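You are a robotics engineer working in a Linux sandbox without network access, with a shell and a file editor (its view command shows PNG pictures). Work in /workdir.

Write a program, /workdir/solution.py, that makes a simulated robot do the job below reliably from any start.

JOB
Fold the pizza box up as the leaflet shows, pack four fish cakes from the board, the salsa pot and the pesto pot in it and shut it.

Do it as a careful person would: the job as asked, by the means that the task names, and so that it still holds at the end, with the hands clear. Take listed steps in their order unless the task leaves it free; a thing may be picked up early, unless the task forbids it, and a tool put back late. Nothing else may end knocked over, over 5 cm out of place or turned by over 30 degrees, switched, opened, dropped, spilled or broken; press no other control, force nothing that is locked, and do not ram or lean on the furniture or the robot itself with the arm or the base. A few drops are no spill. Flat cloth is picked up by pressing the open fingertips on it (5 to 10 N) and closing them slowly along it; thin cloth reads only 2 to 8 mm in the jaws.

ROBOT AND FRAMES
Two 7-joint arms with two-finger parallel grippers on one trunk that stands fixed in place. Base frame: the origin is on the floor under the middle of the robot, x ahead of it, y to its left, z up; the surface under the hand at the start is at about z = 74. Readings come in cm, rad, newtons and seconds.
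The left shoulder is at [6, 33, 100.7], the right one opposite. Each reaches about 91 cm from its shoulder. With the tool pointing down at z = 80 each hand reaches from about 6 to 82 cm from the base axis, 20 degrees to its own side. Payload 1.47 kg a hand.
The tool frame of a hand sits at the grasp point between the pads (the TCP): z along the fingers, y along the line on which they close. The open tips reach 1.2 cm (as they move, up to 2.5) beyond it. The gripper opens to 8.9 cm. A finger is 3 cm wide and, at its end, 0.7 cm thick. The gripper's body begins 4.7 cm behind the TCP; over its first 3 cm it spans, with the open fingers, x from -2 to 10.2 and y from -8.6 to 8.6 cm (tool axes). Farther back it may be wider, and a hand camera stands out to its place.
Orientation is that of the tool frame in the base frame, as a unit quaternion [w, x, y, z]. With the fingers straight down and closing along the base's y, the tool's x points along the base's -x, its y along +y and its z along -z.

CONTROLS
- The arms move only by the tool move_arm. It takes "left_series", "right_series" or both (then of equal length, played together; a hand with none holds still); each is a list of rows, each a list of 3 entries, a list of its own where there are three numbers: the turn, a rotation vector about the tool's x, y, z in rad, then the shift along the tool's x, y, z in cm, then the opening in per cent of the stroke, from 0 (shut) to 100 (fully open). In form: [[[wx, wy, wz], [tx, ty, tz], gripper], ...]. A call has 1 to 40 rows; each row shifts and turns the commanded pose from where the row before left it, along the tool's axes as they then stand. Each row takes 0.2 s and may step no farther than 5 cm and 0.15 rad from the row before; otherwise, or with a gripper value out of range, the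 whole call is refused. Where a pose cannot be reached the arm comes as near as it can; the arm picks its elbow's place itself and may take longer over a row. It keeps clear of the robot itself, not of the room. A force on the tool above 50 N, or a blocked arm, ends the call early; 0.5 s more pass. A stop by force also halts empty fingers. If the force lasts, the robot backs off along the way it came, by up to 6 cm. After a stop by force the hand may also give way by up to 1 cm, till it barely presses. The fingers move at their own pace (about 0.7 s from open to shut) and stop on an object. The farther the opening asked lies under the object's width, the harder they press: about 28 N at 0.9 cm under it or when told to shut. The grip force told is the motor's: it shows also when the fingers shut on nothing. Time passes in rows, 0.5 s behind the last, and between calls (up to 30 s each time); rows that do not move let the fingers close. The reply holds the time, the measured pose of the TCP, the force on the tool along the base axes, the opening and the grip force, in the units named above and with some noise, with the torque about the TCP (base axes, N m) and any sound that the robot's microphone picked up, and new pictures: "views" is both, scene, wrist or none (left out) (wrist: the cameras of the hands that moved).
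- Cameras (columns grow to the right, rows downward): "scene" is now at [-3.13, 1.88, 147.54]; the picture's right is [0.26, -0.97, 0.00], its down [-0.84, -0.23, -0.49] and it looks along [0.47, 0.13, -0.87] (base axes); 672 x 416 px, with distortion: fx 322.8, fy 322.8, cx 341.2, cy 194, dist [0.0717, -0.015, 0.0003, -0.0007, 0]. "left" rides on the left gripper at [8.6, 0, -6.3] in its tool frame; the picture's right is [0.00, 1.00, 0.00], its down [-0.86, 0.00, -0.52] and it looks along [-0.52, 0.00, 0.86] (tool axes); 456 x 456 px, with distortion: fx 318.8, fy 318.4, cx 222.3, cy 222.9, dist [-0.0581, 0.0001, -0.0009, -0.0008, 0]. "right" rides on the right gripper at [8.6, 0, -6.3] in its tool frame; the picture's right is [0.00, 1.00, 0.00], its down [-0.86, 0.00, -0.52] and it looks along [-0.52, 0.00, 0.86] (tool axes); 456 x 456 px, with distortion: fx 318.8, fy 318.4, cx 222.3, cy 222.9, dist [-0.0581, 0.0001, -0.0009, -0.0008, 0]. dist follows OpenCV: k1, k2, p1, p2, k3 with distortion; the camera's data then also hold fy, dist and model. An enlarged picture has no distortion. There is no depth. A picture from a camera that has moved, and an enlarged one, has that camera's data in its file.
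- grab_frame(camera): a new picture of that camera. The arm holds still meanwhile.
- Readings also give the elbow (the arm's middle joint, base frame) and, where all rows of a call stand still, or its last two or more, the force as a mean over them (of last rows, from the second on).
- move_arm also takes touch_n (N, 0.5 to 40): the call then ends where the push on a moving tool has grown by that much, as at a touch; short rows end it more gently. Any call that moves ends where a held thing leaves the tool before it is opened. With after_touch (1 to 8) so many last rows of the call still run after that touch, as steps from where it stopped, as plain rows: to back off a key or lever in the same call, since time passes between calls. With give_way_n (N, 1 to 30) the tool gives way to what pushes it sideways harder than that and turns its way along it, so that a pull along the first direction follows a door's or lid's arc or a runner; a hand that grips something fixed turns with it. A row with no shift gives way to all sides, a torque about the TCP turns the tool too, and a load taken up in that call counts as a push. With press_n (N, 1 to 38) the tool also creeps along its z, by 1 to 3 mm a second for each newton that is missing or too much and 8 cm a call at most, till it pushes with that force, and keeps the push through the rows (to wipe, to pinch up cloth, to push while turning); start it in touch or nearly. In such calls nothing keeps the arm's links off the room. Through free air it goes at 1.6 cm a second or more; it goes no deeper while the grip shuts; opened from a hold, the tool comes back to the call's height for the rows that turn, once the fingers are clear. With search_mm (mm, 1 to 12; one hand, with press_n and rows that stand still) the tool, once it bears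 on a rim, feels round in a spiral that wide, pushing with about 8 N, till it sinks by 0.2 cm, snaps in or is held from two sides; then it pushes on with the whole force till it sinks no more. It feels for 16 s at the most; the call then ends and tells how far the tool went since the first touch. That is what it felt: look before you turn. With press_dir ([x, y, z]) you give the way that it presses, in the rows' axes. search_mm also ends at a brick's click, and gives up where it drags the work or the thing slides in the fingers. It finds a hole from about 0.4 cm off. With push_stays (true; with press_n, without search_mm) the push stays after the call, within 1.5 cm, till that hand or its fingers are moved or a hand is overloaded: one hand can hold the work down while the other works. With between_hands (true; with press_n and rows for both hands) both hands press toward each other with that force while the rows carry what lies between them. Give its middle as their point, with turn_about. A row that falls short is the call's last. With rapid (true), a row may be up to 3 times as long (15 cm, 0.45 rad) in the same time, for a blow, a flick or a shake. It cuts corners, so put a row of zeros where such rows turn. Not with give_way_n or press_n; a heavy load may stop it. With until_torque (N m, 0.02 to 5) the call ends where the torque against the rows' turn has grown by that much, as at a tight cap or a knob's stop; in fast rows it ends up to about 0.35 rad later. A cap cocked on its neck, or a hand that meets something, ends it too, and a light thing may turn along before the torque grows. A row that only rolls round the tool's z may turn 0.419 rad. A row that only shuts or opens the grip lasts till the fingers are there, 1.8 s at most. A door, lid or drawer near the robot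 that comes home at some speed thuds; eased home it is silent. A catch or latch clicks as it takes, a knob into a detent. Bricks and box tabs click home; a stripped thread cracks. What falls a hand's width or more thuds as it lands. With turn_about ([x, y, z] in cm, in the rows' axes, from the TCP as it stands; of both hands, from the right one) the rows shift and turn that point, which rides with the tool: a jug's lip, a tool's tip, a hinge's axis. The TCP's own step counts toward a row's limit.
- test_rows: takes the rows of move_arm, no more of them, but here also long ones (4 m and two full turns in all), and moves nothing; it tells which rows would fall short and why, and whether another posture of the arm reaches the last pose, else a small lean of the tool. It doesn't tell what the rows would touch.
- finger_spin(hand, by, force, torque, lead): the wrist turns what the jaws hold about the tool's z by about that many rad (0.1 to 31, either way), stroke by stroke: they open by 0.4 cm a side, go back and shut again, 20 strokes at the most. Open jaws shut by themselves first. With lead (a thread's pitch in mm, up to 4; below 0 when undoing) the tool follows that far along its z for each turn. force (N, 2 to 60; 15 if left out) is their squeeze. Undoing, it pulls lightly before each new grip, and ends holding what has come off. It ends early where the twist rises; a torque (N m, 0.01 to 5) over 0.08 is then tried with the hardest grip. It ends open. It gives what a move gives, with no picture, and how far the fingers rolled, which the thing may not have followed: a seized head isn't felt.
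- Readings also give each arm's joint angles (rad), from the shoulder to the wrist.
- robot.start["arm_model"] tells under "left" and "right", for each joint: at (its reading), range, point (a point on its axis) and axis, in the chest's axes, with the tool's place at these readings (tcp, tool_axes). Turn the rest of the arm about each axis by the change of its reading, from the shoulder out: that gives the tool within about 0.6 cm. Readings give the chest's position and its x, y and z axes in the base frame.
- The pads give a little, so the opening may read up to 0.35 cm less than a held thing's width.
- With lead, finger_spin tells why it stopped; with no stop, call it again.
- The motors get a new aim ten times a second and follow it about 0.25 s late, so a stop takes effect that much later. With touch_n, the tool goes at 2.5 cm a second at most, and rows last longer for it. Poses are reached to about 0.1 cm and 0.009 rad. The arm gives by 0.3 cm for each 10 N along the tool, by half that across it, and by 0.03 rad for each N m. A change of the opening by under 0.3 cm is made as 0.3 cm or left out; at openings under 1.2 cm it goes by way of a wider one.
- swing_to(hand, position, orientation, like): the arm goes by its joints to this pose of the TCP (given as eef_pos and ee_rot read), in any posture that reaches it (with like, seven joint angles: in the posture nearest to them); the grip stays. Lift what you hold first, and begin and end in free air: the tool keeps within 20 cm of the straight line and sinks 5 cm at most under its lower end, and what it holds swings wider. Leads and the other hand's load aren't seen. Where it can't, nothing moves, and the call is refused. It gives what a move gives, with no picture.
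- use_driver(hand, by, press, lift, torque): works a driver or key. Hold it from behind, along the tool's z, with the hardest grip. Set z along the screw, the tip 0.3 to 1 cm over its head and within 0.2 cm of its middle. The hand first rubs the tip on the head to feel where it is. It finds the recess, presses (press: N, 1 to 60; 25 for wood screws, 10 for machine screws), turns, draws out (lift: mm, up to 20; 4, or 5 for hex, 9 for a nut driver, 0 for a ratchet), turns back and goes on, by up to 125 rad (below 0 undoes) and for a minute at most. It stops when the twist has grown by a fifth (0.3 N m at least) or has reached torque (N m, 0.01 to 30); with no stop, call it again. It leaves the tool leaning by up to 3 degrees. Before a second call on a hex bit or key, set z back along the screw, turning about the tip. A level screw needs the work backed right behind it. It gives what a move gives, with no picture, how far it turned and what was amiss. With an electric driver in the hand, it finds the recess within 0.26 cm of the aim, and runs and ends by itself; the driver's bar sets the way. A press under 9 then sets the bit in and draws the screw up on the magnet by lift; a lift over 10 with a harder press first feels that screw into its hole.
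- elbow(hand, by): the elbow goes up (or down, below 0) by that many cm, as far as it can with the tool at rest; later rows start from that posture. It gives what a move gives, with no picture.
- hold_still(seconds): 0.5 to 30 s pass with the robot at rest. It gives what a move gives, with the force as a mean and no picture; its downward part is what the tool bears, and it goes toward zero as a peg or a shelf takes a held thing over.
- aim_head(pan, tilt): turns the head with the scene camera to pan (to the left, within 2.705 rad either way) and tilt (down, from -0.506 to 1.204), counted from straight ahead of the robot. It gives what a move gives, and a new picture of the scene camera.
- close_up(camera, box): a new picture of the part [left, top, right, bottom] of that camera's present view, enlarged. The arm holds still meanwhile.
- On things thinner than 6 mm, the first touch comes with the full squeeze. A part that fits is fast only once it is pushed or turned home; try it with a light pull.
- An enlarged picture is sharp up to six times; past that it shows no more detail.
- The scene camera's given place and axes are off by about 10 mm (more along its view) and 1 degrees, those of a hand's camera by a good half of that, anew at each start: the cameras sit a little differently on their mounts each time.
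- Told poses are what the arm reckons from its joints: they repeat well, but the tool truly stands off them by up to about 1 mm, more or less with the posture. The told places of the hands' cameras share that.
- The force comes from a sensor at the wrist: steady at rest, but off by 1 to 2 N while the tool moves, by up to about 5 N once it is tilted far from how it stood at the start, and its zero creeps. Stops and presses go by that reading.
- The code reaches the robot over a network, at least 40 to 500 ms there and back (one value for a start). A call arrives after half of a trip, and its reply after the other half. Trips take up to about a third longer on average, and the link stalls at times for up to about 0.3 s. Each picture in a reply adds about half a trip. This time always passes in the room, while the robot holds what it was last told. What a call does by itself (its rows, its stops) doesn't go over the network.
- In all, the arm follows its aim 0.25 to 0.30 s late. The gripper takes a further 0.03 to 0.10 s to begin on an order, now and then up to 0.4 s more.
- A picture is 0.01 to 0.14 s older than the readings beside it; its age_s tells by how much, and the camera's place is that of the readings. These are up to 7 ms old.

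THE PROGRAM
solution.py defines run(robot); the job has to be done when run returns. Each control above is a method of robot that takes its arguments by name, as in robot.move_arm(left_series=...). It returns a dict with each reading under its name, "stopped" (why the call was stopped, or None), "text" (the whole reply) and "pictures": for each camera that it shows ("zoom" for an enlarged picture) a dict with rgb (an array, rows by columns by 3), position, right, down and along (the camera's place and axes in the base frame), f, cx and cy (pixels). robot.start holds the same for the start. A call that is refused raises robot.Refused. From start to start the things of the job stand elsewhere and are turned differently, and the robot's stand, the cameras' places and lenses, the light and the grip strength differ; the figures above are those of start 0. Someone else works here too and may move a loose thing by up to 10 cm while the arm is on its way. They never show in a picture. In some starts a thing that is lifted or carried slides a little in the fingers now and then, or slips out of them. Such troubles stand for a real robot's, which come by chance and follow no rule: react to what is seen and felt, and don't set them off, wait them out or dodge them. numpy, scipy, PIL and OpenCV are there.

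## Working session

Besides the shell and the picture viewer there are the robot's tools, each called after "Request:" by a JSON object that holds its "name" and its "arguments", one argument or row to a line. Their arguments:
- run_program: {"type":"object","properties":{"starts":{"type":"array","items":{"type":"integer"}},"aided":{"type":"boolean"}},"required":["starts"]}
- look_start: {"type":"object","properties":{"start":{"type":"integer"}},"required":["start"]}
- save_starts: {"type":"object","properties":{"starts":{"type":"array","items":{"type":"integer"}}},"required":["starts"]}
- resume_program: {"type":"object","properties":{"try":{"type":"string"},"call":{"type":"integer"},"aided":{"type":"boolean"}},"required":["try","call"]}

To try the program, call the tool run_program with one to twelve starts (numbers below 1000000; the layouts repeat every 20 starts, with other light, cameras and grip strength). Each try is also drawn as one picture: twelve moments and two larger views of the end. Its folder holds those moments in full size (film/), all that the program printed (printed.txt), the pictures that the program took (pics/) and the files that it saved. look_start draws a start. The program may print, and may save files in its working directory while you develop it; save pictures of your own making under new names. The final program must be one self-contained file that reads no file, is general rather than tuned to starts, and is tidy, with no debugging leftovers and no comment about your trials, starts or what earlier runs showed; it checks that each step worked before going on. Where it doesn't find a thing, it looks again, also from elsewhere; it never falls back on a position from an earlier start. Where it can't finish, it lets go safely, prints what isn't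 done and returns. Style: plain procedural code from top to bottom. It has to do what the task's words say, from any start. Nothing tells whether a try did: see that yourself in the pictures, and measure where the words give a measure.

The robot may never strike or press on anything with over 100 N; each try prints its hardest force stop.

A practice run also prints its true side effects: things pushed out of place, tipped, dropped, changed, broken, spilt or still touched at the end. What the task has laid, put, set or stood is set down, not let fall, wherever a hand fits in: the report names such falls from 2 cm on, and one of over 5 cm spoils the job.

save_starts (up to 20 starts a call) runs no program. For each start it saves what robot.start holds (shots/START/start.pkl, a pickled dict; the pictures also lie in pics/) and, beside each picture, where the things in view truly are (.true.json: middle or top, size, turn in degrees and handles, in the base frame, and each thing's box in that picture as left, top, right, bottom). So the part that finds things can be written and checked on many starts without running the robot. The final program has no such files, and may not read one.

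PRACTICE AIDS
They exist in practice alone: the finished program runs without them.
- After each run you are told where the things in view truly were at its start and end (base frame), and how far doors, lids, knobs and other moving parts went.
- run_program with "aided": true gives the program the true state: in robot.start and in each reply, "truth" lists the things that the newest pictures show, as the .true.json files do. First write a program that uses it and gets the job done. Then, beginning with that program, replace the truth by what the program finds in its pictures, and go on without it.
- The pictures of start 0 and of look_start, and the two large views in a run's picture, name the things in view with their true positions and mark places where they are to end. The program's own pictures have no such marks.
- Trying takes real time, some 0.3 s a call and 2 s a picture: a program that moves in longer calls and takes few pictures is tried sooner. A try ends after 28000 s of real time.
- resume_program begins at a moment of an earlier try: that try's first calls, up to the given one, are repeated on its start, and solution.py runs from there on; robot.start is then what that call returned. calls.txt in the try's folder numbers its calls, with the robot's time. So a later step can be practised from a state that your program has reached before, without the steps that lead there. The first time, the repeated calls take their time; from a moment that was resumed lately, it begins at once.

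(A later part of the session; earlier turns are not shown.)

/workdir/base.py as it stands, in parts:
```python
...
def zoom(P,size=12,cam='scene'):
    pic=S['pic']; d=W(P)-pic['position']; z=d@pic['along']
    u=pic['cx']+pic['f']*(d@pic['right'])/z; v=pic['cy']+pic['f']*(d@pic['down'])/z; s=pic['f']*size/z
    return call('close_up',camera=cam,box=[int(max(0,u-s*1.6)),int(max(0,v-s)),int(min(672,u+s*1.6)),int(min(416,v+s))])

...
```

Request:
{"name": "run_program", "arguments": {
  "starts": [50,51,52,53,54,55,56,57,58,59]
}}

```text
start 50: the program ran to its end; ended at 796 s after 369 calls; force stops 0; side effects: none; picture: runs/123_start50/film.png
truly, at the start (base frame, cm): pizza box middle [38.4, -14.8, 74.1], turned 173.0 degrees; fish cake middle [40.4, 28.4, 76.2], turned 100.0 degrees; pizza box inside top [38.3, -15.0, 74.3], turned 173.0 degrees; fish cake middle [35.0, 22.0, 76.2], turned 50.0 degrees; fish cake middle [47.0, 22.9, 76.2], turned -160.0 degrees; fish cake middle [41.6, 16.5, 76.2], turned 150.0 degrees; salsa pot middle [48.5, 10.7, 76.5], turned -130.0 degrees; pesto pot middle [53.9, 17.2, 76.5], turned -110.0 degrees; pizza box front wall middle [39.8, -2.9, 74.1], turned to -0.0 degrees (shut 90.0, open 0.0); pizza box wall top middle [40.1, -0.1, 74.1], turned to -0.0 degrees (shut 90.0, open 0.0); pizza box inner wall middle [40.4, 2.5, 74.1], turned to 0.0 degrees (shut 90.0, open 0.0); pizza box right front ear middle [27.8, -1.3, 74.1], turned to -0.0 degrees (shut 90.0, open 0.0); pizza box left front ear middle [51.8, -4.1, 74.1], turned to -0.0 degrees (shut 90.0, open 0.0); board middle [44.5, 19.6, 74.6], turned -130.0 degrees; pizza box right side middle [26.4, -13.4, 74.1], turned to 0.0 degrees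 (shut 90.0, open 0.0); pizza box left side middle [50.3, -16.3, 74.1], turned to 0.0 degrees (shut 90.0, open 0.0)
truly, at the end (base frame, cm): pizza box middle [42.8, -9.5, 74.1], turned 180.0 degrees; fish cake middle [39.4, -4.5, 75.3], turned 99.0 degrees; pizza box wall top middle [42.8, -0.2, 79.0], turned to 81.2 degrees (shut 90.0, open 0.0); pizza box front wall middle [42.8, 0.2, 76.6], turned to 89.5 degrees (shut 90.0, open 0.0); pizza box inner wall middle [42.8, -0.5, 76.7], turned to 97.8 degrees (shut 90.0, open 0.0); board middle [45.0, 19.4, 74.6], turned -131.0 degrees; pizza box lid flap middle [42.8, -1.0, 76.9], turned to 86.8 degrees (shut 90.0, open 0.0); pizza box back wall middle [42.7, -19.3, 76.6], turned to 87.4 degrees (shut 90.0, open 0.0); pizza box left front ear middle [49.6, -0.2, 76.6], turned to 89.6 degrees (shut 90.0, open 0.0); pizza box left back ear middle [49.7, -18.9, 76.6], turned to 89.4 degrees (shut 90.0, open 0.0); pizza box lid middle [42.8, -10.2, 78.9], turned to 92.9 degrees (shut 90.0, open 0.0); pizza box right lid wing middle [33.7, -9.9, 77.0], turned to 95.1 degrees (shut 90.0, open 0.0); pizza box left lid wing middle [52.0, -10.0, 77.0], turned to 90.1 degrees (shut 90.0, open 0.0); pizza box right side middle [33.2, -9.5, 76.6], turned to 91.3 degrees (shut 90.0, open 0.0); pizza box left side middle [52.4, -9.6, 76.6], turned to 89.3 degrees (shut 90.0, open 0.0); box leaflet middle [82.5, -33.5, 87.3], turned -80.0 degrees
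truly, parts that move: pizza box front wall turns from 90 (shut) to 0 (open) degrees: -0 at the start, -0 to 90.5 on the way, 89.5 at the end; pizza box wall top turns from 90 (shut) to 0 (open) degrees: -0 at the start, -0 to 97.6 on the way, 81.2 at the end; pizza box inner wall turns from 90 (shut) to 0 (open) degrees: 0 at the start, -0.6 to 109.1 on the way, 97.8 at the end; pizza box right front ear turns from 90 (shut) to 0 (open) degrees: -0 at the start, -27.9 to 150.6 on the way, 89.6 at the end; pizza box left front ear turns from 90 (shut) to 0 (open) degrees: -0 at the start, -27.9 to 150.8 on the way, 89.6 at the end; pizza box right side turns from 90 (shut) to 0 (open) degrees: 0 at the start, 0 to 146.5 on the way, 91.3 at the end; pizza box left side turns from 90 (shut) to 0 (open) degrees: 0 at the start, 0 to 146.5 on the way, 89.3 at the end; pizza box lid flap turns from 90 (shut) to 0 (open) degrees: 0 at the start, 0 to 106.2 on the way, 86.8 at the end
The box is folded, packed and shut.

start 51: the program ran to its end; ended at 759 s after 372 calls; force stops 0; side effects: none; picture: runs/123_start51/film.png
truly, at the start (base frame, cm): pizza box middle [39.9, -17.7, 74.1], turned 170.0 degrees; fish cake middle [55.2, 19.2, 76.2], turned -142.0 degrees; pizza box inside top [39.9, -17.8, 74.3], turned 170.0 degrees; fish cake middle [43.3, 20.9, 76.2], turned 8.0 degrees; fish cake middle [48.5, 14.1, 76.2], turned -92.0 degrees; fish cake middle [49.9, 26.0, 76.2], turned -42.0 degrees; salsa pot middle [44.4, 33.2, 76.5], turned 38.0 degrees; pesto pot middle [37.8, 28.0, 76.5], turned 58.0 degrees; board middle [46.5, 23.6, 74.6], turned 38.0 degrees; pizza box inner wall middle [43.0, -0.4, 74.1], turned to 0.0 degrees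 (shut 90.0, open 0.0); pizza box left front ear middle [54.0, -7.7, 74.1], turned to -0.0 degrees (shut 90.0, open 0.0); pizza box wall top middle [42.5, -3.1, 74.1], turned to -0.0 degrees (shut 90.0, open 0.0); pizza box front wall middle [42.1, -5.8, 74.1], turned to -0.0 degrees (shut 90.0, open 0.0); pizza box left side middle [51.8, -19.8, 74.1], turned to 0.0 degrees (shut 90.0, open 0.0); pizza box right front ear middle [30.2, -3.5, 74.1], turned to -0.0 degrees (shut 90.0, open 0.0); pizza box right side middle [28.1, -15.5, 74.1], turned to 0.0 degrees (shut 90.0, open 0.0)
truly, at the end (base frame, cm): pizza box middle [42.9, -7.6, 74.1], turned 180.0 degrees; salsa pot middle [39.0, -2.4, 75.6], turned 37.0 degrees; pizza box wall top middle [43.0, 1.8, 79.0], turned to 81.7 degrees (shut 90.0, open 0.0); pizza box front wall middle [43.0, 2.1, 76.6], turned to 89.5 degrees (shut 90.0, open 0.0); pizza box inner wall middle [43.0, 1.4, 76.7], turned to 97.4 degrees (shut 90.0, open 0.0); pizza box lid flap middle [43.0, 1.0, 76.8], turned to 86.4 degrees (shut 90.0, open 0.0); pizza box back wall middle [42.9, -17.3, 76.6], turned to 87.4 degrees (shut 90.0, open 0.0); board middle [46.5, 23.6, 74.6], turned 38.0 degrees; pizza box left back ear middle [49.9, -16.9, 76.6], turned to 89.4 degrees (shut 90.0, open 0.0); pizza box lid middle [42.9, -8.3, 78.8], turned to 93.3 degrees (shut 90.0, open 0.0); pizza box left lid wing middle [52.1, -8.0, 77.0], turned to 90.1 degrees (shut 90.0, open 0.0); pizza box right lid wing middle [33.9, -7.9, 77.0], turned to 95.3 degrees (shut 90.0, open 0.0); pizza box left side middle [52.6, -7.6, 76.6], turned to 89.7 degrees (shut 90.0, open 0.0); pizza box right side middle [33.4, -7.5, 76.6], turned to 91.5 degrees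 (shut 90.0, open 0.0); box leaflet middle [79.1, -38.0, 87.3], turned -76.0 degrees
truly, parts that move: pizza box inner wall turns from 90 (shut) to 0 (open) degrees: 0 at the start, -2 to 108.8 on the way, 97.4 at the end; pizza box left front ear turns from 90 (shut) to 0 (open) degrees: -0 at the start, -35.3 to 154.1 on the way, 89.6 at the end; pizza box wall top turns from 90 (shut) to 0 (open) degrees: -0 at the start, -0 to 98.2 on the way, 81.7 at the end; pizza box front wall turns from 90 (shut) to 0 (open) degrees: -0 at the start, -0 to 90.6 on the way, 89.5 at the end; pizza box left side turns from 90 (shut) to 0 (open) degrees: 0 at the start, 0 to 148.5 on the way, 89.7 at the end; pizza box right front ear turns from 90 (shut) to 0 (open) degrees: -0 at the start, -25.9 to 153.7 on the way, 89.6 at the end; pizza box right side turns from 90 (shut) to 0 (open) degrees: 0 at the start, 0 to 145.5 on the way, 91.5 at the end; pizza box lid flap turns from 90 (shut) to 0 (open) degrees: 0 at the start, 0 to 102 on the way, 86.4 at the end
The box is folded, packed and shut.

start 52: the program ran to its end; ended at 674 s after 370 calls; force stops 0; side effects: none; picture: runs/123_start52/film.png
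truly, at the start (base frame, cm): pizza box middle [47.1, -17.2, 74.1], turned -166.0 degrees; fish cake middle [52.2, 13.6, 76.2], turned -177.0 degrees; pizza box inside top [47.1, -17.4, 74.3], turned -166.0 degrees; fish cake middle [64.2, 13.4, 76.2], turned -127.0 degrees; fish cake middle [58.0, 7.5, 76.2], turned 133.0 degrees; fish cake middle [58.5, 19.5, 76.2], turned -77.0 degrees; salsa pot middle [70.8, 19.6, 76.5], turned -47.0 degrees; pesto pot middle [65.0, 25.7, 76.5], turned -27.0 degrees; pizza box front wall middle [44.2, -5.5, 74.1], turned to -0.0 degrees (shut 90.0, open 0.0); pizza box wall top middle [43.6, -2.8, 74.1], turned to -0.0 degrees (shut 90.0, open 0.0); pizza box inner wall middle [43.0, -0.2, 74.1], turned to 0.0 degrees (shut 90.0, open 0.0); pizza box right front ear middle [32.5, -8.1, 74.1], turned to -0.0 degrees (shut 90.0, open 0.0); pizza box left front ear middle [55.9, -2.5, 74.1], turned to -0.0 degrees (shut 90.0, open 0.0); pizza box right side middle [35.3, -20.0, 74.1], turned to 0.0 degrees (shut 90.0, open 0.0); pizza box left side middle [58.8, -14.4, 74.1], turned to 0.0 degrees (shut 90.0, open 0.0); pizza box back wall middle [49.9, -28.9, 74.1], turned to -0.0 degrees (shut 90.0, open 0.0)
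truly, at the end (base frame, cm): pizza box middle [43.0, -7.3, 74.1], turned 180.0 degrees; pesto pot middle [39.6, -2.1, 75.6], turned -27.0 degrees; pizza box wall top middle [43.1, 2.1, 79.0], turned to 81.7 degrees (shut 90.0, open 0.0); pizza box front wall middle [43.1, 2.4, 76.6], turned to 89.5 degrees (shut 90.0, open 0.0); pizza box inner wall middle [43.1, 1.7, 76.7], turned to 97.4 degrees (shut 90.0, open 0.0); pizza box lid flap middle [43.1, 1.2, 76.9], turned to 86.7 degrees (shut 90.0, open 0.0); pizza box back wall middle [43.0, -17.1, 76.6], turned to 87.4 degrees (shut 90.0, open 0.0); pizza box left back ear middle [49.9, -16.7, 76.6], turned to 89.4 degrees (shut 90.0, open 0.0); pizza box lid middle [43.0, -8.0, 78.9], turned to 93.0 degrees (shut 90.0, open 0.0); board middle [61.5, 16.6, 74.6], turned -47.0 degrees; pizza box right lid wing middle [34.0, -7.6, 77.0], turned to 95.5 degrees (shut 90.0, open 0.0); pizza box left lid wing middle [52.2, -7.7, 77.0], turned to 90.0 degrees (shut 90.0, open 0.0); pizza box right side middle [33.4, -7.2, 76.6], turned to 91.5 degrees (shut 90.0, open 0.0); pizza box left side middle [52.7, -7.3, 76.6], turned to 89.5 degrees (shut 90.0, open 0.0); box leaflet middle [83.5, -30.7, 87.3], turned -76.0 degrees
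truly, parts that move: pizza box front wall turns from 90 (shut) to 0 (open) degrees: -0 at the start, -0 to 90.6 on the way, 89.5 at the end; pizza box wall top turns from 90 (shut) to 0 (open) degrees: -0 at the start, -0 to 98.2 on the way, 81.7 at the end; pizza box inner wall turns from 90 (shut) to 0 (open) degrees: 0 at the start, -2 to 109.1 on the way, 97.4 at the end; pizza box right front ear turns from 90 (shut) to 0 (open) degrees: -0 at the start, -27.9 to 151.4 on the way, 89.6 at the end; pizza box left front ear turns from 90 (shut) to 0 (open) degrees: -0 at the start, -28.8 to 151.7 on the way, 89.6 at the end; pizza box right side turns from 90 (shut) to 0 (open) degrees: 0 at the start, 0 to 146.2 on the way, 91.5 at the end; pizza box left side turns from 90 (shut) to 0 (open) degrees: 0 at the start, 0 to 147 on the way, 89.5 at the end; pizza box back wall turns from 90 (shut) to 0 (open) degrees: -0 at the start, -0 to 90.5 on the way, 87.4 at the end
The box is folded, packed and shut.

start 53: the program ran to its end; ended at 663 s after 354 calls; force stops 0; side effects: none; picture: runs/123_start53/film.png
truly, at the start (base frame, cm): pizza box middle [44.5, -9.5, 74.1], turned 162.0 degrees; fish cake middle [60.6, 14.3, 76.2], turned -72.0 degrees; pizza box inside top [44.4, -9.7, 74.3], turned 162.0 degrees; fish cake middle [65.0, 21.5, 76.2], turned -122.0 degrees; fish cake middle [53.3, 18.8, 76.2], turned 28.0 degrees; fish cake middle [57.7, 26.0, 76.2], turned -22.0 degrees; salsa pot middle [50.0, 30.7, 76.5], turned 58.0 degrees; pesto pot middle [45.6, 23.6, 76.5], turned 78.0 degrees; board middle [55.3, 22.5, 74.6], turned 58.0 degrees; pizza box back wall middle [40.8, -21.1, 74.1], turned to -0.0 degrees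 (shut 90.0, open 0.0); pizza box left side middle [56.0, -13.2, 74.1], turned to 0.0 degrees (shut 90.0, open 0.0); pizza box right side middle [33.0, -5.9, 74.1], turned to 0.0 degrees (shut 90.0, open 0.0); pizza box front wall middle [48.1, 2.0, 74.1], turned to -0.0 degrees (shut 90.0, open 0.0); pizza box left back ear middle [52.3, -24.6, 74.1], turned to 0.0 degrees (shut 90.0, open 0.0); pizza box wall top middle [48.9, 4.6, 74.1], turned to -0.0 degrees (shut 90.0, open 0.0); pizza box right back ear middle [29.4, -17.4, 74.1], turned to 0.0 degrees (shut 90.0, open 0.0)
truly, at the end (base frame, cm): pizza box middle [42.8, -3.6, 74.1], turned 180.0 degrees; fish cake middle [39.5, 1.5, 75.3], turned -120.0 degrees; pizza box wall top middle [42.9, 5.8, 79.0], turned to 81.5 degrees (shut 90.0, open 0.0); pizza box front wall middle [42.9, 6.1, 76.6], turned to 89.5 degrees (shut 90.0, open 0.0); pizza box inner wall middle [42.9, 5.4, 76.7], turned to 97.5 degrees (shut 90.0, open 0.0); pizza box lid flap middle [42.9, 4.9, 76.9], turned to 86.7 degrees (shut 90.0, open 0.0); pizza box back wall middle [42.8, -13.4, 76.6], turned to 87.4 degrees (shut 90.0, open 0.0); pizza box left back ear middle [49.8, -13.0, 76.6], turned to 89.5 degrees (shut 90.0, open 0.0); board middle [55.3, 22.5, 74.6], turned 58.0 degrees; pizza box lid middle [42.8, -4.3, 78.9], turned to 93.0 degrees (shut 90.0, open 0.0); pizza box right lid wing middle [33.8, -3.9, 77.0], turned to 94.8 degrees (shut 90.0, open 0.0); pizza box left lid wing middle [52.0, -4.0, 77.0], turned to 89.9 degrees (shut 90.0, open 0.0); pizza box right side middle [33.2, -3.5, 76.6], turned to 91.1 degrees (shut 90.0, open 0.0); pizza box left side middle [52.5, -3.6, 76.6], turned to 89.3 degrees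 (shut 90.0, open 0.0); box leaflet middle [75.6, -32.5, 87.3], turned -97.0 degrees
truly, parts that move: pizza box back wall turns from 90 (shut) to 0 (open) degrees: -0 at the start, -0.2 to 90.5 on the way, 87.4 at the end; pizza box left side turns from 90 (shut) to 0 (open) degrees: 0 at the start, 0 to 146.6 on the way, 89.3 at the end; pizza box right side turns from 90 (shut) to 0 (open) degrees: 0 at the start, 0 to 145.3 on the way, 91.1 at the end; pizza box front wall turns from 90 (shut) to 0 (open) degrees: -0 at the start, -0 to 90.5 on the way, 89.5 at the end; pizza box left back ear turns from 90 (shut) to 0 (open) degrees: 0 at the start, -27.9 to 153.6 on the way, 89.5 at the end; pizza box wall top turns from 90 (shut) to 0 (open) degrees: -0 at the start, -0 to 97.6 on the way, 81.5 at the end; pizza box right back ear turns from 90 (shut) to 0 (open) degrees: 0 at the start, -25.6 to 159.7 on the way, 89.5 at the end; pizza box lid flap turns from 90 (shut) to 0 (open) degrees: 0 at the start, 0 to 104.8 on the way, 86.7 at the end
The box is folded, packed and shut.

start 54: the program ran to its end; ended at 849 s after 390 calls; force stops 0; side effects: none; picture: runs/123_start54/film.png
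truly, at the start (base frame, cm): pizza box middle [47.9, -25.5, 74.1], turned 153.0 degrees; fish cake middle [51.5, 6.7, 76.2], turned -153.0 degrees; pizza box inside top [47.9, -25.7, 74.3], turned 153.0 degrees; fish cake middle [49.0, 14.7, 76.2], turned -103.0 degrees; fish cake middle [43.2, 4.2, 76.2], turned 107.0 degrees; fish cake middle [40.8, 12.2, 76.2], turned 157.0 degrees; salsa pot middle [60.1, 9.3, 76.5], turned -73.0 degrees; pesto pot middle [57.6, 17.3, 76.5], turned -53.0 degrees; board middle [50.4, 10.7, 74.6], turned -73.0 degrees; pizza box right side middle [37.2, -20.1, 74.1], turned to 0.0 degrees (shut 90.0, open 0.0); pizza box right front ear middle [42.7, -9.2, 74.1], turned to -0.0 degrees (shut 90.0, open 0.0); pizza box front wall middle [53.4, -14.7, 74.1], turned to -0.0 degrees (shut 90.0, open 0.0); pizza box right back ear middle [31.8, -30.9, 74.1], turned to 0.0 degrees (shut 90.0, open 0.0); pizza box wall top middle [54.6, -12.3, 74.1], turned to -0.0 degrees (shut 90.0, open 0.0); pizza box back wall middle [42.5, -36.3, 74.1], turned to -0.0 degrees (shut 90.0, open 0.0); pizza box inner wall middle [55.8, -9.9, 74.1], turned to 0.0 degrees (shut 90.0, open 0.0)
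truly, at the end (base frame, cm): pizza box middle [45.3, -16.0, 74.1], turned -180.0 degrees; pesto pot middle [41.7, -10.7, 75.6], turned -53.0 degrees; pizza box wall top middle [45.3, -6.7, 79.0], turned to 81.3 degrees (shut 90.0, open 0.0); pizza box front wall middle [45.3, -6.3, 76.6], turned to 89.5 degrees (shut 90.0, open 0.0); board middle [50.4, 10.7, 74.6], turned -73.0 degrees; pizza box inner wall middle [45.3, -7.1, 76.7], turned to 97.8 degrees (shut 90.0, open 0.0); pizza box lid flap middle [45.3, -7.5, 76.8], turned to 86.7 degrees (shut 90.0, open 0.0); pizza box back wall middle [45.3, -25.8, 76.6], turned to 87.4 degrees (shut 90.0, open 0.0); pizza box right front ear middle [38.6, -6.7, 76.5], turned to 89.6 degrees (shut 90.0, open 0.0); pizza box left back ear middle [52.3, -25.4, 76.6], turned to 89.4 degrees (shut 90.0, open 0.0); pizza box lid middle [45.3, -16.7, 78.9], turned to 93.0 degrees (shut 90.0, open 0.0); pizza box left lid wing middle [54.5, -16.4, 77.0], turned to 89.9 degrees (shut 90.0, open 0.0); pizza box right lid wing middle [36.3, -16.4, 77.0], turned to 94.8 degrees (shut 90.0, open 0.0); pizza box left side middle [55.0, -16.0, 76.6], turned to 89.9 degrees (shut 90.0, open 0.0); pizza box right side middle [35.7, -16.0, 76.6], turned to 90.2 degrees (shut 90.0, open 0.0); box leaflet middle [78.8, -33.3, 87.3], turned -96.0 degrees
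truly, parts that move: pizza box right side turns from 90 (shut) to 0 (open) degrees: 0 at the start, 0 to 144.4 on the way, 90.2 at the end; pizza box right front ear turns from 90 (shut) to 0 (open) degrees: -0 at the start, -22.9 to 154 on the way, 89.6 at the end; pizza box front wall turns from 90 (shut) to 0 (open) degrees: -0 at the start, -0 to 90.5 on the way, 89.5 at the end; pizza box right back ear turns from 90 (shut) to 0 (open) degrees: 0 at the start, -22.9 to 161.2 on the way, 89.4 at the end; pizza box wall top turns from 90 (shut) to 0 (open) degrees: -0 at the start, -0.2 to 97.5 on the way, 81.3 at the end; pizza box back wall turns from 90 (shut) to 0 (open) degrees: -0 at the start, -0.7 to 90.6 on the way, 87.4 at the end; pizza box inner wall turns from 90 (shut) to 0 (open) degrees: 0 at the start, -2.6 to 108.9 on the way, 97.8 at the end; pizza box lid turns from 90 (shut) to 0 (open) degrees: 0 at the start, -0.4 to 93 on the way, 93 at the end
The box is folded, packed and shut.

start 55: the program ran to its end; ended at 697 s after 367 calls; force stops 0; side effects: none; picture: runs/123_start55/film.png
truly, at the start (base frame, cm): pizza box middle [55.6, -19.3, 74.1], turned -177.0 degrees; fish cake middle [67.0, 23.5, 76.2], turned -7.0 degrees; pizza box inside top [55.7, -19.4, 74.3], turned -177.0 degrees; fish cake middle [55.2, 25.8, 76.2], turned 43.0 degrees; fish cake middle [59.8, 18.8, 76.2], turned 93.0 degrees; fish cake middle [62.4, 30.5, 76.2], turned -57.0 degrees; salsa pot middle [47.7, 20.8, 76.5], turned 123.0 degrees; pesto pot middle [52.3, 13.8, 76.5], turned 143.0 degrees; pizza box right front ear middle [42.9, -7.7, 74.1], turned to -0.0 degrees (shut 90.0, open 0.0); pizza box right side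 middle [43.6, -20.0, 74.1], turned to 0.0 degrees (shut 90.0, open 0.0); pizza box front wall middle [54.9, -7.2, 74.1], turned to -0.0 degrees (shut 90.0, open 0.0); pizza box wall top middle [54.8, -4.5, 74.1], turned to -0.0 degrees (shut 90.0, open 0.0); pizza box inner wall middle [54.6, -1.8, 74.1], turned to 0.0 degrees (shut 90.0, open 0.0); board middle [57.3, 22.2, 74.6], turned 123.0 degrees; pizza box right back ear middle [44.3, -32.0, 74.1], turned to 0.0 degrees (shut 90.0, open 0.0); pizza box back wall middle [56.4, -31.3, 74.1], turned to -0.0 degrees (shut 90.0, open 0.0)
truly, at the end (base frame, cm): pizza box middle [42.9, -6.2, 74.1], turned 180.0 degrees; fish cake middle [39.1, -1.3, 75.3], turned -57.0 degrees; pizza box wall top middle [42.9, 3.1, 79.0], turned to 81.5 degrees (shut 90.0, open 0.0); pizza box front wall middle [42.9, 3.5, 76.6], turned to 89.5 degrees (shut 90.0, open 0.0); pizza box inner wall middle [42.9, 2.8, 76.7], turned to 97.6 degrees (shut 90.0, open 0.0); pizza box lid flap middle [42.9, 2.3, 76.9], turned to 86.7 degrees (shut 90.0, open 0.0); pizza box back wall middle [42.9, -16.0, 76.6], turned to 87.4 degrees (shut 90.0, open 0.0); pizza box left back ear middle [49.8, -15.6, 76.6], turned to 89.4 degrees (shut 90.0, open 0.0); board middle [57.3, 22.2, 74.6], turned 123.0 degrees; pizza box lid middle [42.9, -6.9, 78.9], turned to 93.0 degrees (shut 90.0, open 0.0); pizza box right lid wing middle [33.8, -6.6, 77.0], turned to 94.5 degrees (shut 90.0, open 0.0); pizza box left lid wing middle [52.1, -6.6, 77.0], turned to 89.9 degrees (shut 90.0, open 0.0); pizza box right side middle [33.2, -6.2, 76.6], turned to 89.7 degrees (shut 90.0, open 0.0); pizza box left side middle [52.5, -6.2, 76.6], turned to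 89.6 degrees (shut 90.0, open 0.0); box leaflet middle [82.4, -30.9, 87.3], turned -83.0 degrees
truly, parts that move: pizza box right front ear turns from 90 (shut) to 0 (open) degrees: -0 at the start, -26.2 to 151.5 on the way, 89.6 at the end; pizza box right side turns from 90 (shut) to 0 (open) degrees: 0 at the start, 0 to 145.6 on the way, 89.7 at the end; pizza box front wall turns from 90 (shut) to 0 (open) degrees: -0 at the start, -0 to 90.6 on the way, 89.5 at the end; pizza box wall top turns from 90 (shut) to 0 (open) degrees: -0 at the start, -0 to 98.1 on the way, 81.5 at the end; pizza box inner wall turns from 90 (shut) to 0 (open) degrees: 0 at the start, -1.9 to 109.2 on the way, 97.6 at the end; pizza box right back ear turns from 90 (shut) to 0 (open) degrees: 0 at the start, -26.2 to 158.8 on the way, 89.4 at the end; pizza box back wall turns from 90 (shut) to 0 (open) degrees: -0 at the start, -0.1 to 90.5 on the way, 87.4 at the end; pizza box right lid wing turns from 90 (shut) to 0 (open) degrees: 0 at the start, 0 to 161.4 on the way, 94.5 at the end
The box is folded, packed and shut.

start 56: the program ran to its end; ended at 691 s after 379 calls; force stops 0; side effects: none; picture: runs/123_start56/film.png
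truly, at the start (base frame, cm): pizza box middle [47.1, -7.7, 74.1], turned -177.0 degrees; fish cake middle [57.0, 25.8, 76.2], turned 119.0 degrees; pizza box inside top [47.1, -7.8, 74.3], turned -177.0 degrees; fish cake middle [64.9, 28.6, 76.2], turned 169.0 degrees; fish cake middle [54.1, 34.0, 76.2], turned 19.0 degrees; fish cake middle [62.1, 36.7, 76.2], turned 69.0 degrees; salsa pot middle [59.9, 17.3, 76.5], turned -161.0 degrees; pesto pot middle [67.9, 20.1, 76.5], turned -141.0 degrees; pizza box front wall middle [46.5, 4.4, 74.1], turned to -0.0 degrees (shut 90.0, open 0.0); pizza box wall top middle [46.4, 7.1, 74.1], turned to -0.0 degrees (shut 90.0, open 0.0); pizza box right side middle [35.1, -8.3, 74.1], turned to 0.0 degrees (shut 90.0, open 0.0); pizza box left side middle [59.2, -7.1, 74.1], turned to 0.0 degrees (shut 90.0, open 0.0); pizza box inner wall middle [46.2, 9.8, 74.1], turned to 0.0 degrees (shut 90.0, open 0.0); pizza box right front ear middle [34.5, 4.0, 74.1], turned to -0.0 degrees (shut 90.0, open 0.0); pizza box left front ear middle [58.5, 5.2, 74.1], turned to -0.0 degrees (shut 90.0, open 0.0); pizza box back wall middle [47.7, -19.7, 74.1], turned to -0.0 degrees (shut 90.0, open 0.0)
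truly, at the end (base frame, cm): pizza box middle [45.7, -3.7, 74.1], turned 180.0 degrees; fish cake middle [42.1, 1.4, 75.3], turned 69.0 degrees; pizza box wall top middle [45.8, 5.7, 79.0], turned to 81.6 degrees (shut 90.0, open 0.0); pizza box front wall middle [45.8, 6.0, 76.6], turned to 89.5 degrees (shut 90.0, open 0.0); pizza box inner wall middle [45.8, 5.3, 76.7], turned to 97.5 degrees (shut 90.0, open 0.0); pizza box lid flap middle [45.7, 4.9, 76.8], turned to 86.6 degrees (shut 90.0, open 0.0); pizza box back wall middle [45.6, -13.4, 76.6], turned to 87.4 degrees (shut 90.0, open 0.0); pizza box left back ear middle [52.6, -13.1, 76.5], turned to 89.4 degrees (shut 90.0, open 0.0); pizza box lid middle [45.7, -4.4, 78.9], turned to 93.1 degrees (shut 90.0, open 0.0); board middle [61.0, 27.0, 74.6], turned -161.0 degrees; pizza box right lid wing middle [36.6, -4.0, 77.0], turned to 94.4 degrees (shut 90.0, open 0.0); pizza box left lid wing middle [54.9, -4.1, 77.0], turned to 90.0 degrees (shut 90.0, open 0.0); pizza box right side middle [36.1, -3.6, 76.6], turned to 90.4 degrees (shut 90.0, open 0.0); pizza box left side middle [55.3, -3.7, 76.6], turned to 90.0 degrees (shut 90.0, open 0.0)
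truly, parts that move: pizza box front wall turns from 90 (shut) to 0 (open) degrees: -0 at the start, -0 to 90.5 on the way, 89.5 at the end; pizza box wall top turns from 90 (shut) to 0 (open) degrees: -0 at the start, -0 to 98.1 on the way, 81.6 at the end; pizza box right side turns from 90 (shut) to 0 (open) degrees: 0 at the start, 0 to 146.6 on the way, 90.4 at the end; pizza box left side turns from 90 (shut) to 0 (open) degrees: 0 at the start, 0 to 146.8 on the way, 90 at the end; pizza box inner wall turns from 90 (shut) to 0 (open) degrees: 0 at the start, -1.8 to 109.4 on the way, 97.5 at the end; pizza box right front ear turns from 90 (shut) to 0 (open) degrees: -0 at the start, -27.9 to 151.9 on the way, 89.6 at the end; pizza box left front ear turns from 90 (shut) to 0 (open) degrees: -0 at the start, -27.9 to 151.5 on the way, 89.6 at the end; pizza box back wall turns from 90 (shut) to 0 (open) degrees: -0 at the start, -0 to 90.5 on the way, 87.4 at the end
The box is folded, packed and shut.

start 57: the program ran to its end; ended at 647 s after 361 calls; force stops 0; side effects: none; picture: runs/123_start57/film.png
truly, at the start (base frame, cm): pizza box middle [47.4, -23.0, 74.1], turned 180.0 degrees; fish cake middle [51.3, 32.8, 76.2], turned 12.0 degrees; pizza box inside top [47.4, -23.2, 74.3], turned 180.0 degrees; fish cake middle [61.3, 26.1, 76.2], turned 162.0 degrees; fish cake middle [53.0, 24.4, 76.2], turned 112.0 degrees; fish cake middle [59.5, 34.5, 76.2], turned 62.0 degrees; salsa pot middle [54.8, 15.6, 76.5], turned -168.0 degrees; pesto pot middle [63.1, 17.3, 76.5], turned -148.0 degrees; pizza box wall top middle [47.5, -8.2, 74.1], turned to -0.0 degrees (shut 90.0, open 0.0); pizza box front wall middle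 [47.5, -11.0, 74.1], turned to -0.0 degrees (shut 90.0, open 0.0); pizza box inner wall middle [47.6, -5.5, 74.1], turned to 0.0 degrees (shut 90.0, open 0.0); pizza box right front ear middle [35.5, -10.7, 74.1], turned to -0.0 degrees (shut 90.0, open 0.0); pizza box left front ear middle [59.6, -10.9, 74.1], turned to -0.0 degrees (shut 90.0, open 0.0); pizza box right side middle [35.4, -23.0, 74.1], turned to 0.0 degrees (shut 90.0, open 0.0); pizza box left side middle [59.5, -23.1, 74.1], turned to 0.0 degrees (shut 90.0, open 0.0); pizza box back wall middle [47.3, -35.1, 74.1], turned to -0.0 degrees (shut 90.0, open 0.0)
truly, at the end (base frame, cm): pizza box middle [45.5, -4.9, 74.1], turned 180.0 degrees; fish cake middle [41.2, 0.0, 75.3], turned 63.0 degrees; pizza box wall top middle [45.6, 4.4, 79.0], turned to 81.3 degrees (shut 90.0, open 0.0); pizza box front wall middle [45.6, 4.7, 76.6], turned to 89.5 degrees (shut 90.0, open 0.0); pizza box inner wall middle [45.6, 4.0, 76.7], turned to 97.8 degrees (shut 90.0, open 0.0); pizza box lid flap middle [45.6, 3.6, 76.8], turned to 86.6 degrees (shut 90.0, open 0.0); pizza box back wall middle [45.4, -14.7, 76.6], turned to 87.4 degrees (shut 90.0, open 0.0); pizza box left back ear middle [52.4, -14.3, 76.6], turned to 89.5 degrees (shut 90.0, open 0.0); board middle [57.2, 25.0, 74.6], turned -168.0 degrees; pizza box lid middle [45.5, -5.7, 78.9], turned to 93.0 degrees (shut 90.0, open 0.0); pizza box right lid wing middle [36.5, -5.3, 77.0], turned to 96.0 degrees (shut 90.0, open 0.0); pizza box left lid wing middle [54.7, -5.4, 77.0], turned to 90.0 degrees (shut 90.0, open 0.0); pizza box right side middle [35.9, -4.9, 76.6], turned to 90.3 degrees (shut 90.0, open 0.0); pizza box left side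 middle [55.2, -5.0, 76.6], turned to 89.3 degrees (shut 90.0, open 0.0); box leaflet middle [83.8, -21.7, 87.3], turned -97.0 degrees
truly, parts that move: pizza box wall top turns from 90 (shut) to 0 (open) degrees: -0 at the start, -1.1 to 98.2 on the way, 81.3 at the end; pizza box front wall turns from 90 (shut) to 0 (open) degrees: -0 at the start, -0 to 90.6 on the way, 89.5 at the end; pizza box inner wall turns from 90 (shut) to 0 (open) degrees: 0 at the start, -0.8 to 108.9 on the way, 97.8 at the end; pizza box right front ear turns from 90 (shut) to 0 (open) degrees: -0 at the start, -24.2 to 153.5 on the way, 89.6 at the end; pizza box left front ear turns from 90 (shut) to 0 (open) degrees: -0 at the start, -27.9 to 155.6 on the way, 89.6 at the end; pizza box right side turns from 90 (shut) to 0 (open) degrees: 0 at the start, 0 to 144.9 on the way, 90.3 at the end; pizza box left side turns from 90 (shut) to 0 (open) degrees: 0 at the start, 0 to 146.6 on the way, 89.3 at the end; pizza box back wall turns from 90 (shut) to 0 (open) degrees: -0 at the start, -0.3 to 90.5 on the way, 87.4 at the end
The box is folded, packed and shut.

start 58: the program ran to its end; ended at 639 s after 343 calls; force stops 0; side effects: none; picture: runs/123_start58/film.png
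truly, at the start (base frame, cm): pizza box middle [37.5, -16.4, 74.1], turned -165.0 degrees; fish cake middle [52.0, 33.7, 76.2], turned -23.0 degrees; pizza box inside top [37.5, -16.5, 74.3], turned -165.0 degrees; fish cake middle [59.8, 30.5, 76.2], turned 27.0 degrees; fish cake middle [56.5, 22.6, 76.2], turned 127.0 degrees; fish cake middle [48.7, 25.8, 76.2], turned 77.0 degrees; salsa pot middle [45.3, 17.5, 76.5], turned 157.0 degrees; pesto pot middle [53.0, 14.2, 76.5], turned 177.0 degrees; pizza box left side middle [49.2, -13.3, 74.1], turned to 0.0 degrees (shut 90.0, open 0.0); board middle [52.5, 24.0, 74.6], turned 157.0 degrees; pizza box left front ear middle [46.1, -1.5, 74.1], turned to -0.0 degrees (shut 90.0, open 0.0); pizza box left back ear middle [52.2, -25.0, 74.1], turned to 0.0 degrees (shut 90.0, open 0.0); pizza box front wall middle [34.4, -4.7, 74.1], turned to -0.0 degrees (shut 90.0, open 0.0); pizza box wall top middle [33.7, -2.1, 74.1], turned to -0.0 degrees (shut 90.0, open 0.0); box leaflet middle [81.4, -17.1, 87.3], turned -73.0 degrees; pizza box inner wall middle [33.1, 0.6, 74.1], turned to 0.0 degrees (shut 90.0, open 0.0)
truly, at the end (base frame, cm): pizza box middle [43.2, -4.9, 74.1], turned 179.0 degrees; fish cake middle [39.6, 0.1, 75.3], turned -24.0 degrees; pizza box wall top middle [43.3, 4.4, 79.0], turned to 81.5 degrees (shut 90.0, open 0.0); pizza box front wall middle [43.3, 4.7, 76.6], turned to 89.5 degrees (shut 90.0, open 0.0); pizza box inner wall middle [43.3, 4.0, 76.7], turned to 97.6 degrees (shut 90.0, open 0.0); pizza box lid flap middle [43.3, 3.6, 76.9], turned to 86.7 degrees (shut 90.0, open 0.0); pizza box back wall middle [43.0, -14.7, 76.6], turned to 87.4 degrees (shut 90.0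, open 0.0); board middle [52.5, 24.0, 74.6], turned 157.0 degrees; pizza box left back ear middle [50.0, -14.4, 76.6], turned to 89.6 degrees (shut 90.0, open 0.0); pizza box lid middle [43.2, -5.7, 78.9], turned to 92.9 degrees (shut 90.0, open 0.0); pizza box right lid wing middle [34.1, -5.2, 77.0], turned to 95.1 degrees (shut 90.0, open 0.0); pizza box left lid wing middle [52.4, -5.5, 77.0], turned to 90.4 degrees (shut 90.0, open 0.0); pizza box right side middle [33.6, -4.8, 76.6], turned to 91.2 degrees (shut 90.0, open 0.0); pizza box left side middle [52.9, -5.1, 76.6], turned to 89.3 degrees (shut 90.0, open 0.0); box leaflet middle [81.4, -17.1, 87.3], turned -73.0 degrees
truly, parts that move: pizza box left side turns from 90 (shut) to 0 (open) degrees: 0 at the start, 0 to 146.6 on the way, 89.3 at the end; pizza box left front ear turns from 90 (shut) to 0 (open) degrees: -0 at the start, -27.9 to 153 on the way, 89.6 at the end; pizza box left back ear turns from 90 (shut) to 0 (open) degrees: 0 at the start, -27.9 to 151.4 on the way, 89.6 at the end; pizza box front wall turns from 90 (shut) to 0 (open) degrees: -0 at the start, -0 to 90.8 on the way, 89.5 at the end; pizza box wall top turns from 90 (shut) to 0 (open) degrees: -0 at the start, -0 to 98.2 on the way, 81.5 at the end; pizza box inner wall turns from 90 (shut) to 0 (open) degrees: 0 at the start, -2.3 to 108.8 on the way, 97.6 at the end; pizza box right lid wing turns from 90 (shut) to 0 (open) degrees: 0 at the start, 0 to 161.8 on the way, 95.1 at the end; pizza box lid flap turns from 90 (shut) to 0 (open) degrees: 0 at the start, 0 to 104.1 on the way, 86.7 at the end
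The box is folded, packed and shut.

start 59: the program ran to its end; ended at 675 s after 369 calls; force stops 0; side effects: none; picture: runs/123_start59/film.png
truly, at the start (base frame, cm): pizza box middle [38.3, -14.1, 74.1], turned -176.0 degrees; fish cake middle [43.6, 30.8, 76.2], turned -111.0 degrees; pizza box inside top [38.3, -14.3, 74.3], turned -176.0 degrees; fish cake middle [36.4, 21.2, 76.2], turned 99.0 degrees; fish cake middle [35.1, 29.5, 76.2], turned 149.0 degrees; fish cake middle [44.9, 22.5, 76.2], turned -161.0 degrees; salsa pot middle [53.8, 23.9, 76.5], turned -81.0 degrees; pesto pot middle [52.5, 32.2, 76.5], turned -61.0 degrees; board middle [44.5, 26.7, 74.6], turned -81.0 degrees; pizza box left front ear middle [49.5, -1.1, 74.1], turned to -0.0 degrees (shut 90.0, open 0.0); pizza box left side middle [50.3, -13.3, 74.1], turned to 0.0 degrees (shut 90.0, open 0.0); pizza box front wall middle [37.4, -2.0, 74.1], turned to -0.0 degrees (shut 90.0, open 0.0); pizza box wall top middle [37.3, 0.7, 74.1], turned to -0.0 degrees (shut 90.0, open 0.0); pizza box inner wall middle [37.1, 3.4, 74.1], turned to 0.0 degrees (shut 90.0, open 0.0); box leaflet middle [68.7, -26.4, 87.3], turned -94.0 degrees; pizza box left back ear middle [51.1, -25.3, 74.1], turned to 0.0 degrees (shut 90.0, open 0.0)
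truly, at the end (base frame, cm): pizza box middle [42.9, -3.7, 74.1], turned 179.0 degrees; pesto pot middle [39.1, 1.5, 75.6], turned -62.0 degrees; pizza box wall top middle [43.0, 5.7, 79.0], turned to 81.1 degrees (shut 90.0, open 0.0); pizza box front wall middle [43.0, 6.0, 76.6], turned to 89.5 degrees (shut 90.0, open 0.0); pizza box inner wall middle [43.0, 5.3, 76.7], turned to 97.9 degrees (shut 90.0, open 0.0); pizza box lid flap middle [43.0, 4.8, 76.8], turned to 86.6 degrees (shut 90.0, open 0.0); board middle [44.5, 26.7, 74.6], turned -81.0 degrees; pizza box back wall middle [42.8, -13.5, 76.6], turned to 87.4 degrees (shut 90.0, open 0.0); pizza box left front ear middle [49.8, 5.6, 76.6], turned to 89.6 degrees (shut 90.0, open 0.0); pizza box left back ear middle [49.8, -13.1, 76.6], turned to 89.5 degrees (shut 90.0, open 0.0); pizza box lid middle [42.9, -4.4, 78.9], turned to 93.1 degrees (shut 90.0, open 0.0); box leaflet middle [68.8, -26.4, 87.3], turned -94.0 degrees; pizza box right lid wing middle [33.8, -4.0, 77.0], turned to 95.1 degrees (shut 90.0, open 0.0); pizza box right side middle [33.3, -3.6, 76.6], turned to 91.1 degrees (shut 90.0, open 0.0); pizza box left lid wing middle [52.1, -4.2, 77.0], turned to 90.0 degrees (shut 90.0, open 0.0); pizza box left side middle [52.6, -3.8, 76.6], turned to 89.3 degrees (shut 90.0, open 0.0)
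truly, parts that move: pizza box left front ear turns from 90 (shut) to 0 (open) degrees: -0 at the start, -28.9 to 150.6 on the way, 89.6 at the end; pizza box left side turns from 90 (shut) to 0 (open) degrees: 0 at the start, 0 to 147 on the way, 89.3 at the end; pizza box front wall turns from 90 (shut) to 0 (open) degrees: -0 at the start, -0 to 90.5 on the way, 89.5 at the end; pizza box wall top turns from 90 (shut) to 0 (open) degrees: -0 at the start, -0 to 97.4 on the way, 81.1 at the end; pizza box inner wall turns from 90 (shut) to 0 (open) degrees: 0 at the start, -0.4 to 109.5 on the way, 97.9 at the end; pizza box left back ear turns from 90 (shut) to 0 (open) degrees: 0 at the start, -28.8 to 153.7 on the way, 89.5 at the end; pizza box lid flap turns from 90 (shut) to 0 (open) degrees: 0 at the start, 0 to 106.6 on the way, 86.6 at the end; pizza box lid turns from 90 (shut) to 0 (open) degrees: 0 at the start, -0.5 to 93.1 on the way, 93.1 at the end
The box is folded, packed and shut.
```

```bash
cd /workdir && cp solution.py old/solution_123.py && cp -r src old/src_i && ls runs/123_start50/pics | grep png | tail -8 && python3 - <<'P'
import glob,cv2,numpy as np
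rows=[]
for s in range(50,60):
    z=sorted(glob.glob('runs/123_start%d/pics/*zoom.png'%s))
    ims=[cv2.imread(f) for f in (z[-3],z[-1])]
    ims=[cv2.resize(i,(380,300)) for i in ims]
    im=np.concatenate(ims,1); cv2.putText(im,str(s),(5,25),0,0.9,(0,0,255),2); rows.append(im)
cv2.imwrite('pics/m123.png',np.concatenate([np.concatenate(rows[i:i+2],1) for i in range(0,10,2)],0))
P
```

```text
367_left.png
376_zoom.png
381_left.png
389_zoom.png
396_zoom.png
397_zoom.png
399_zoom.png
420_zoom.png
```

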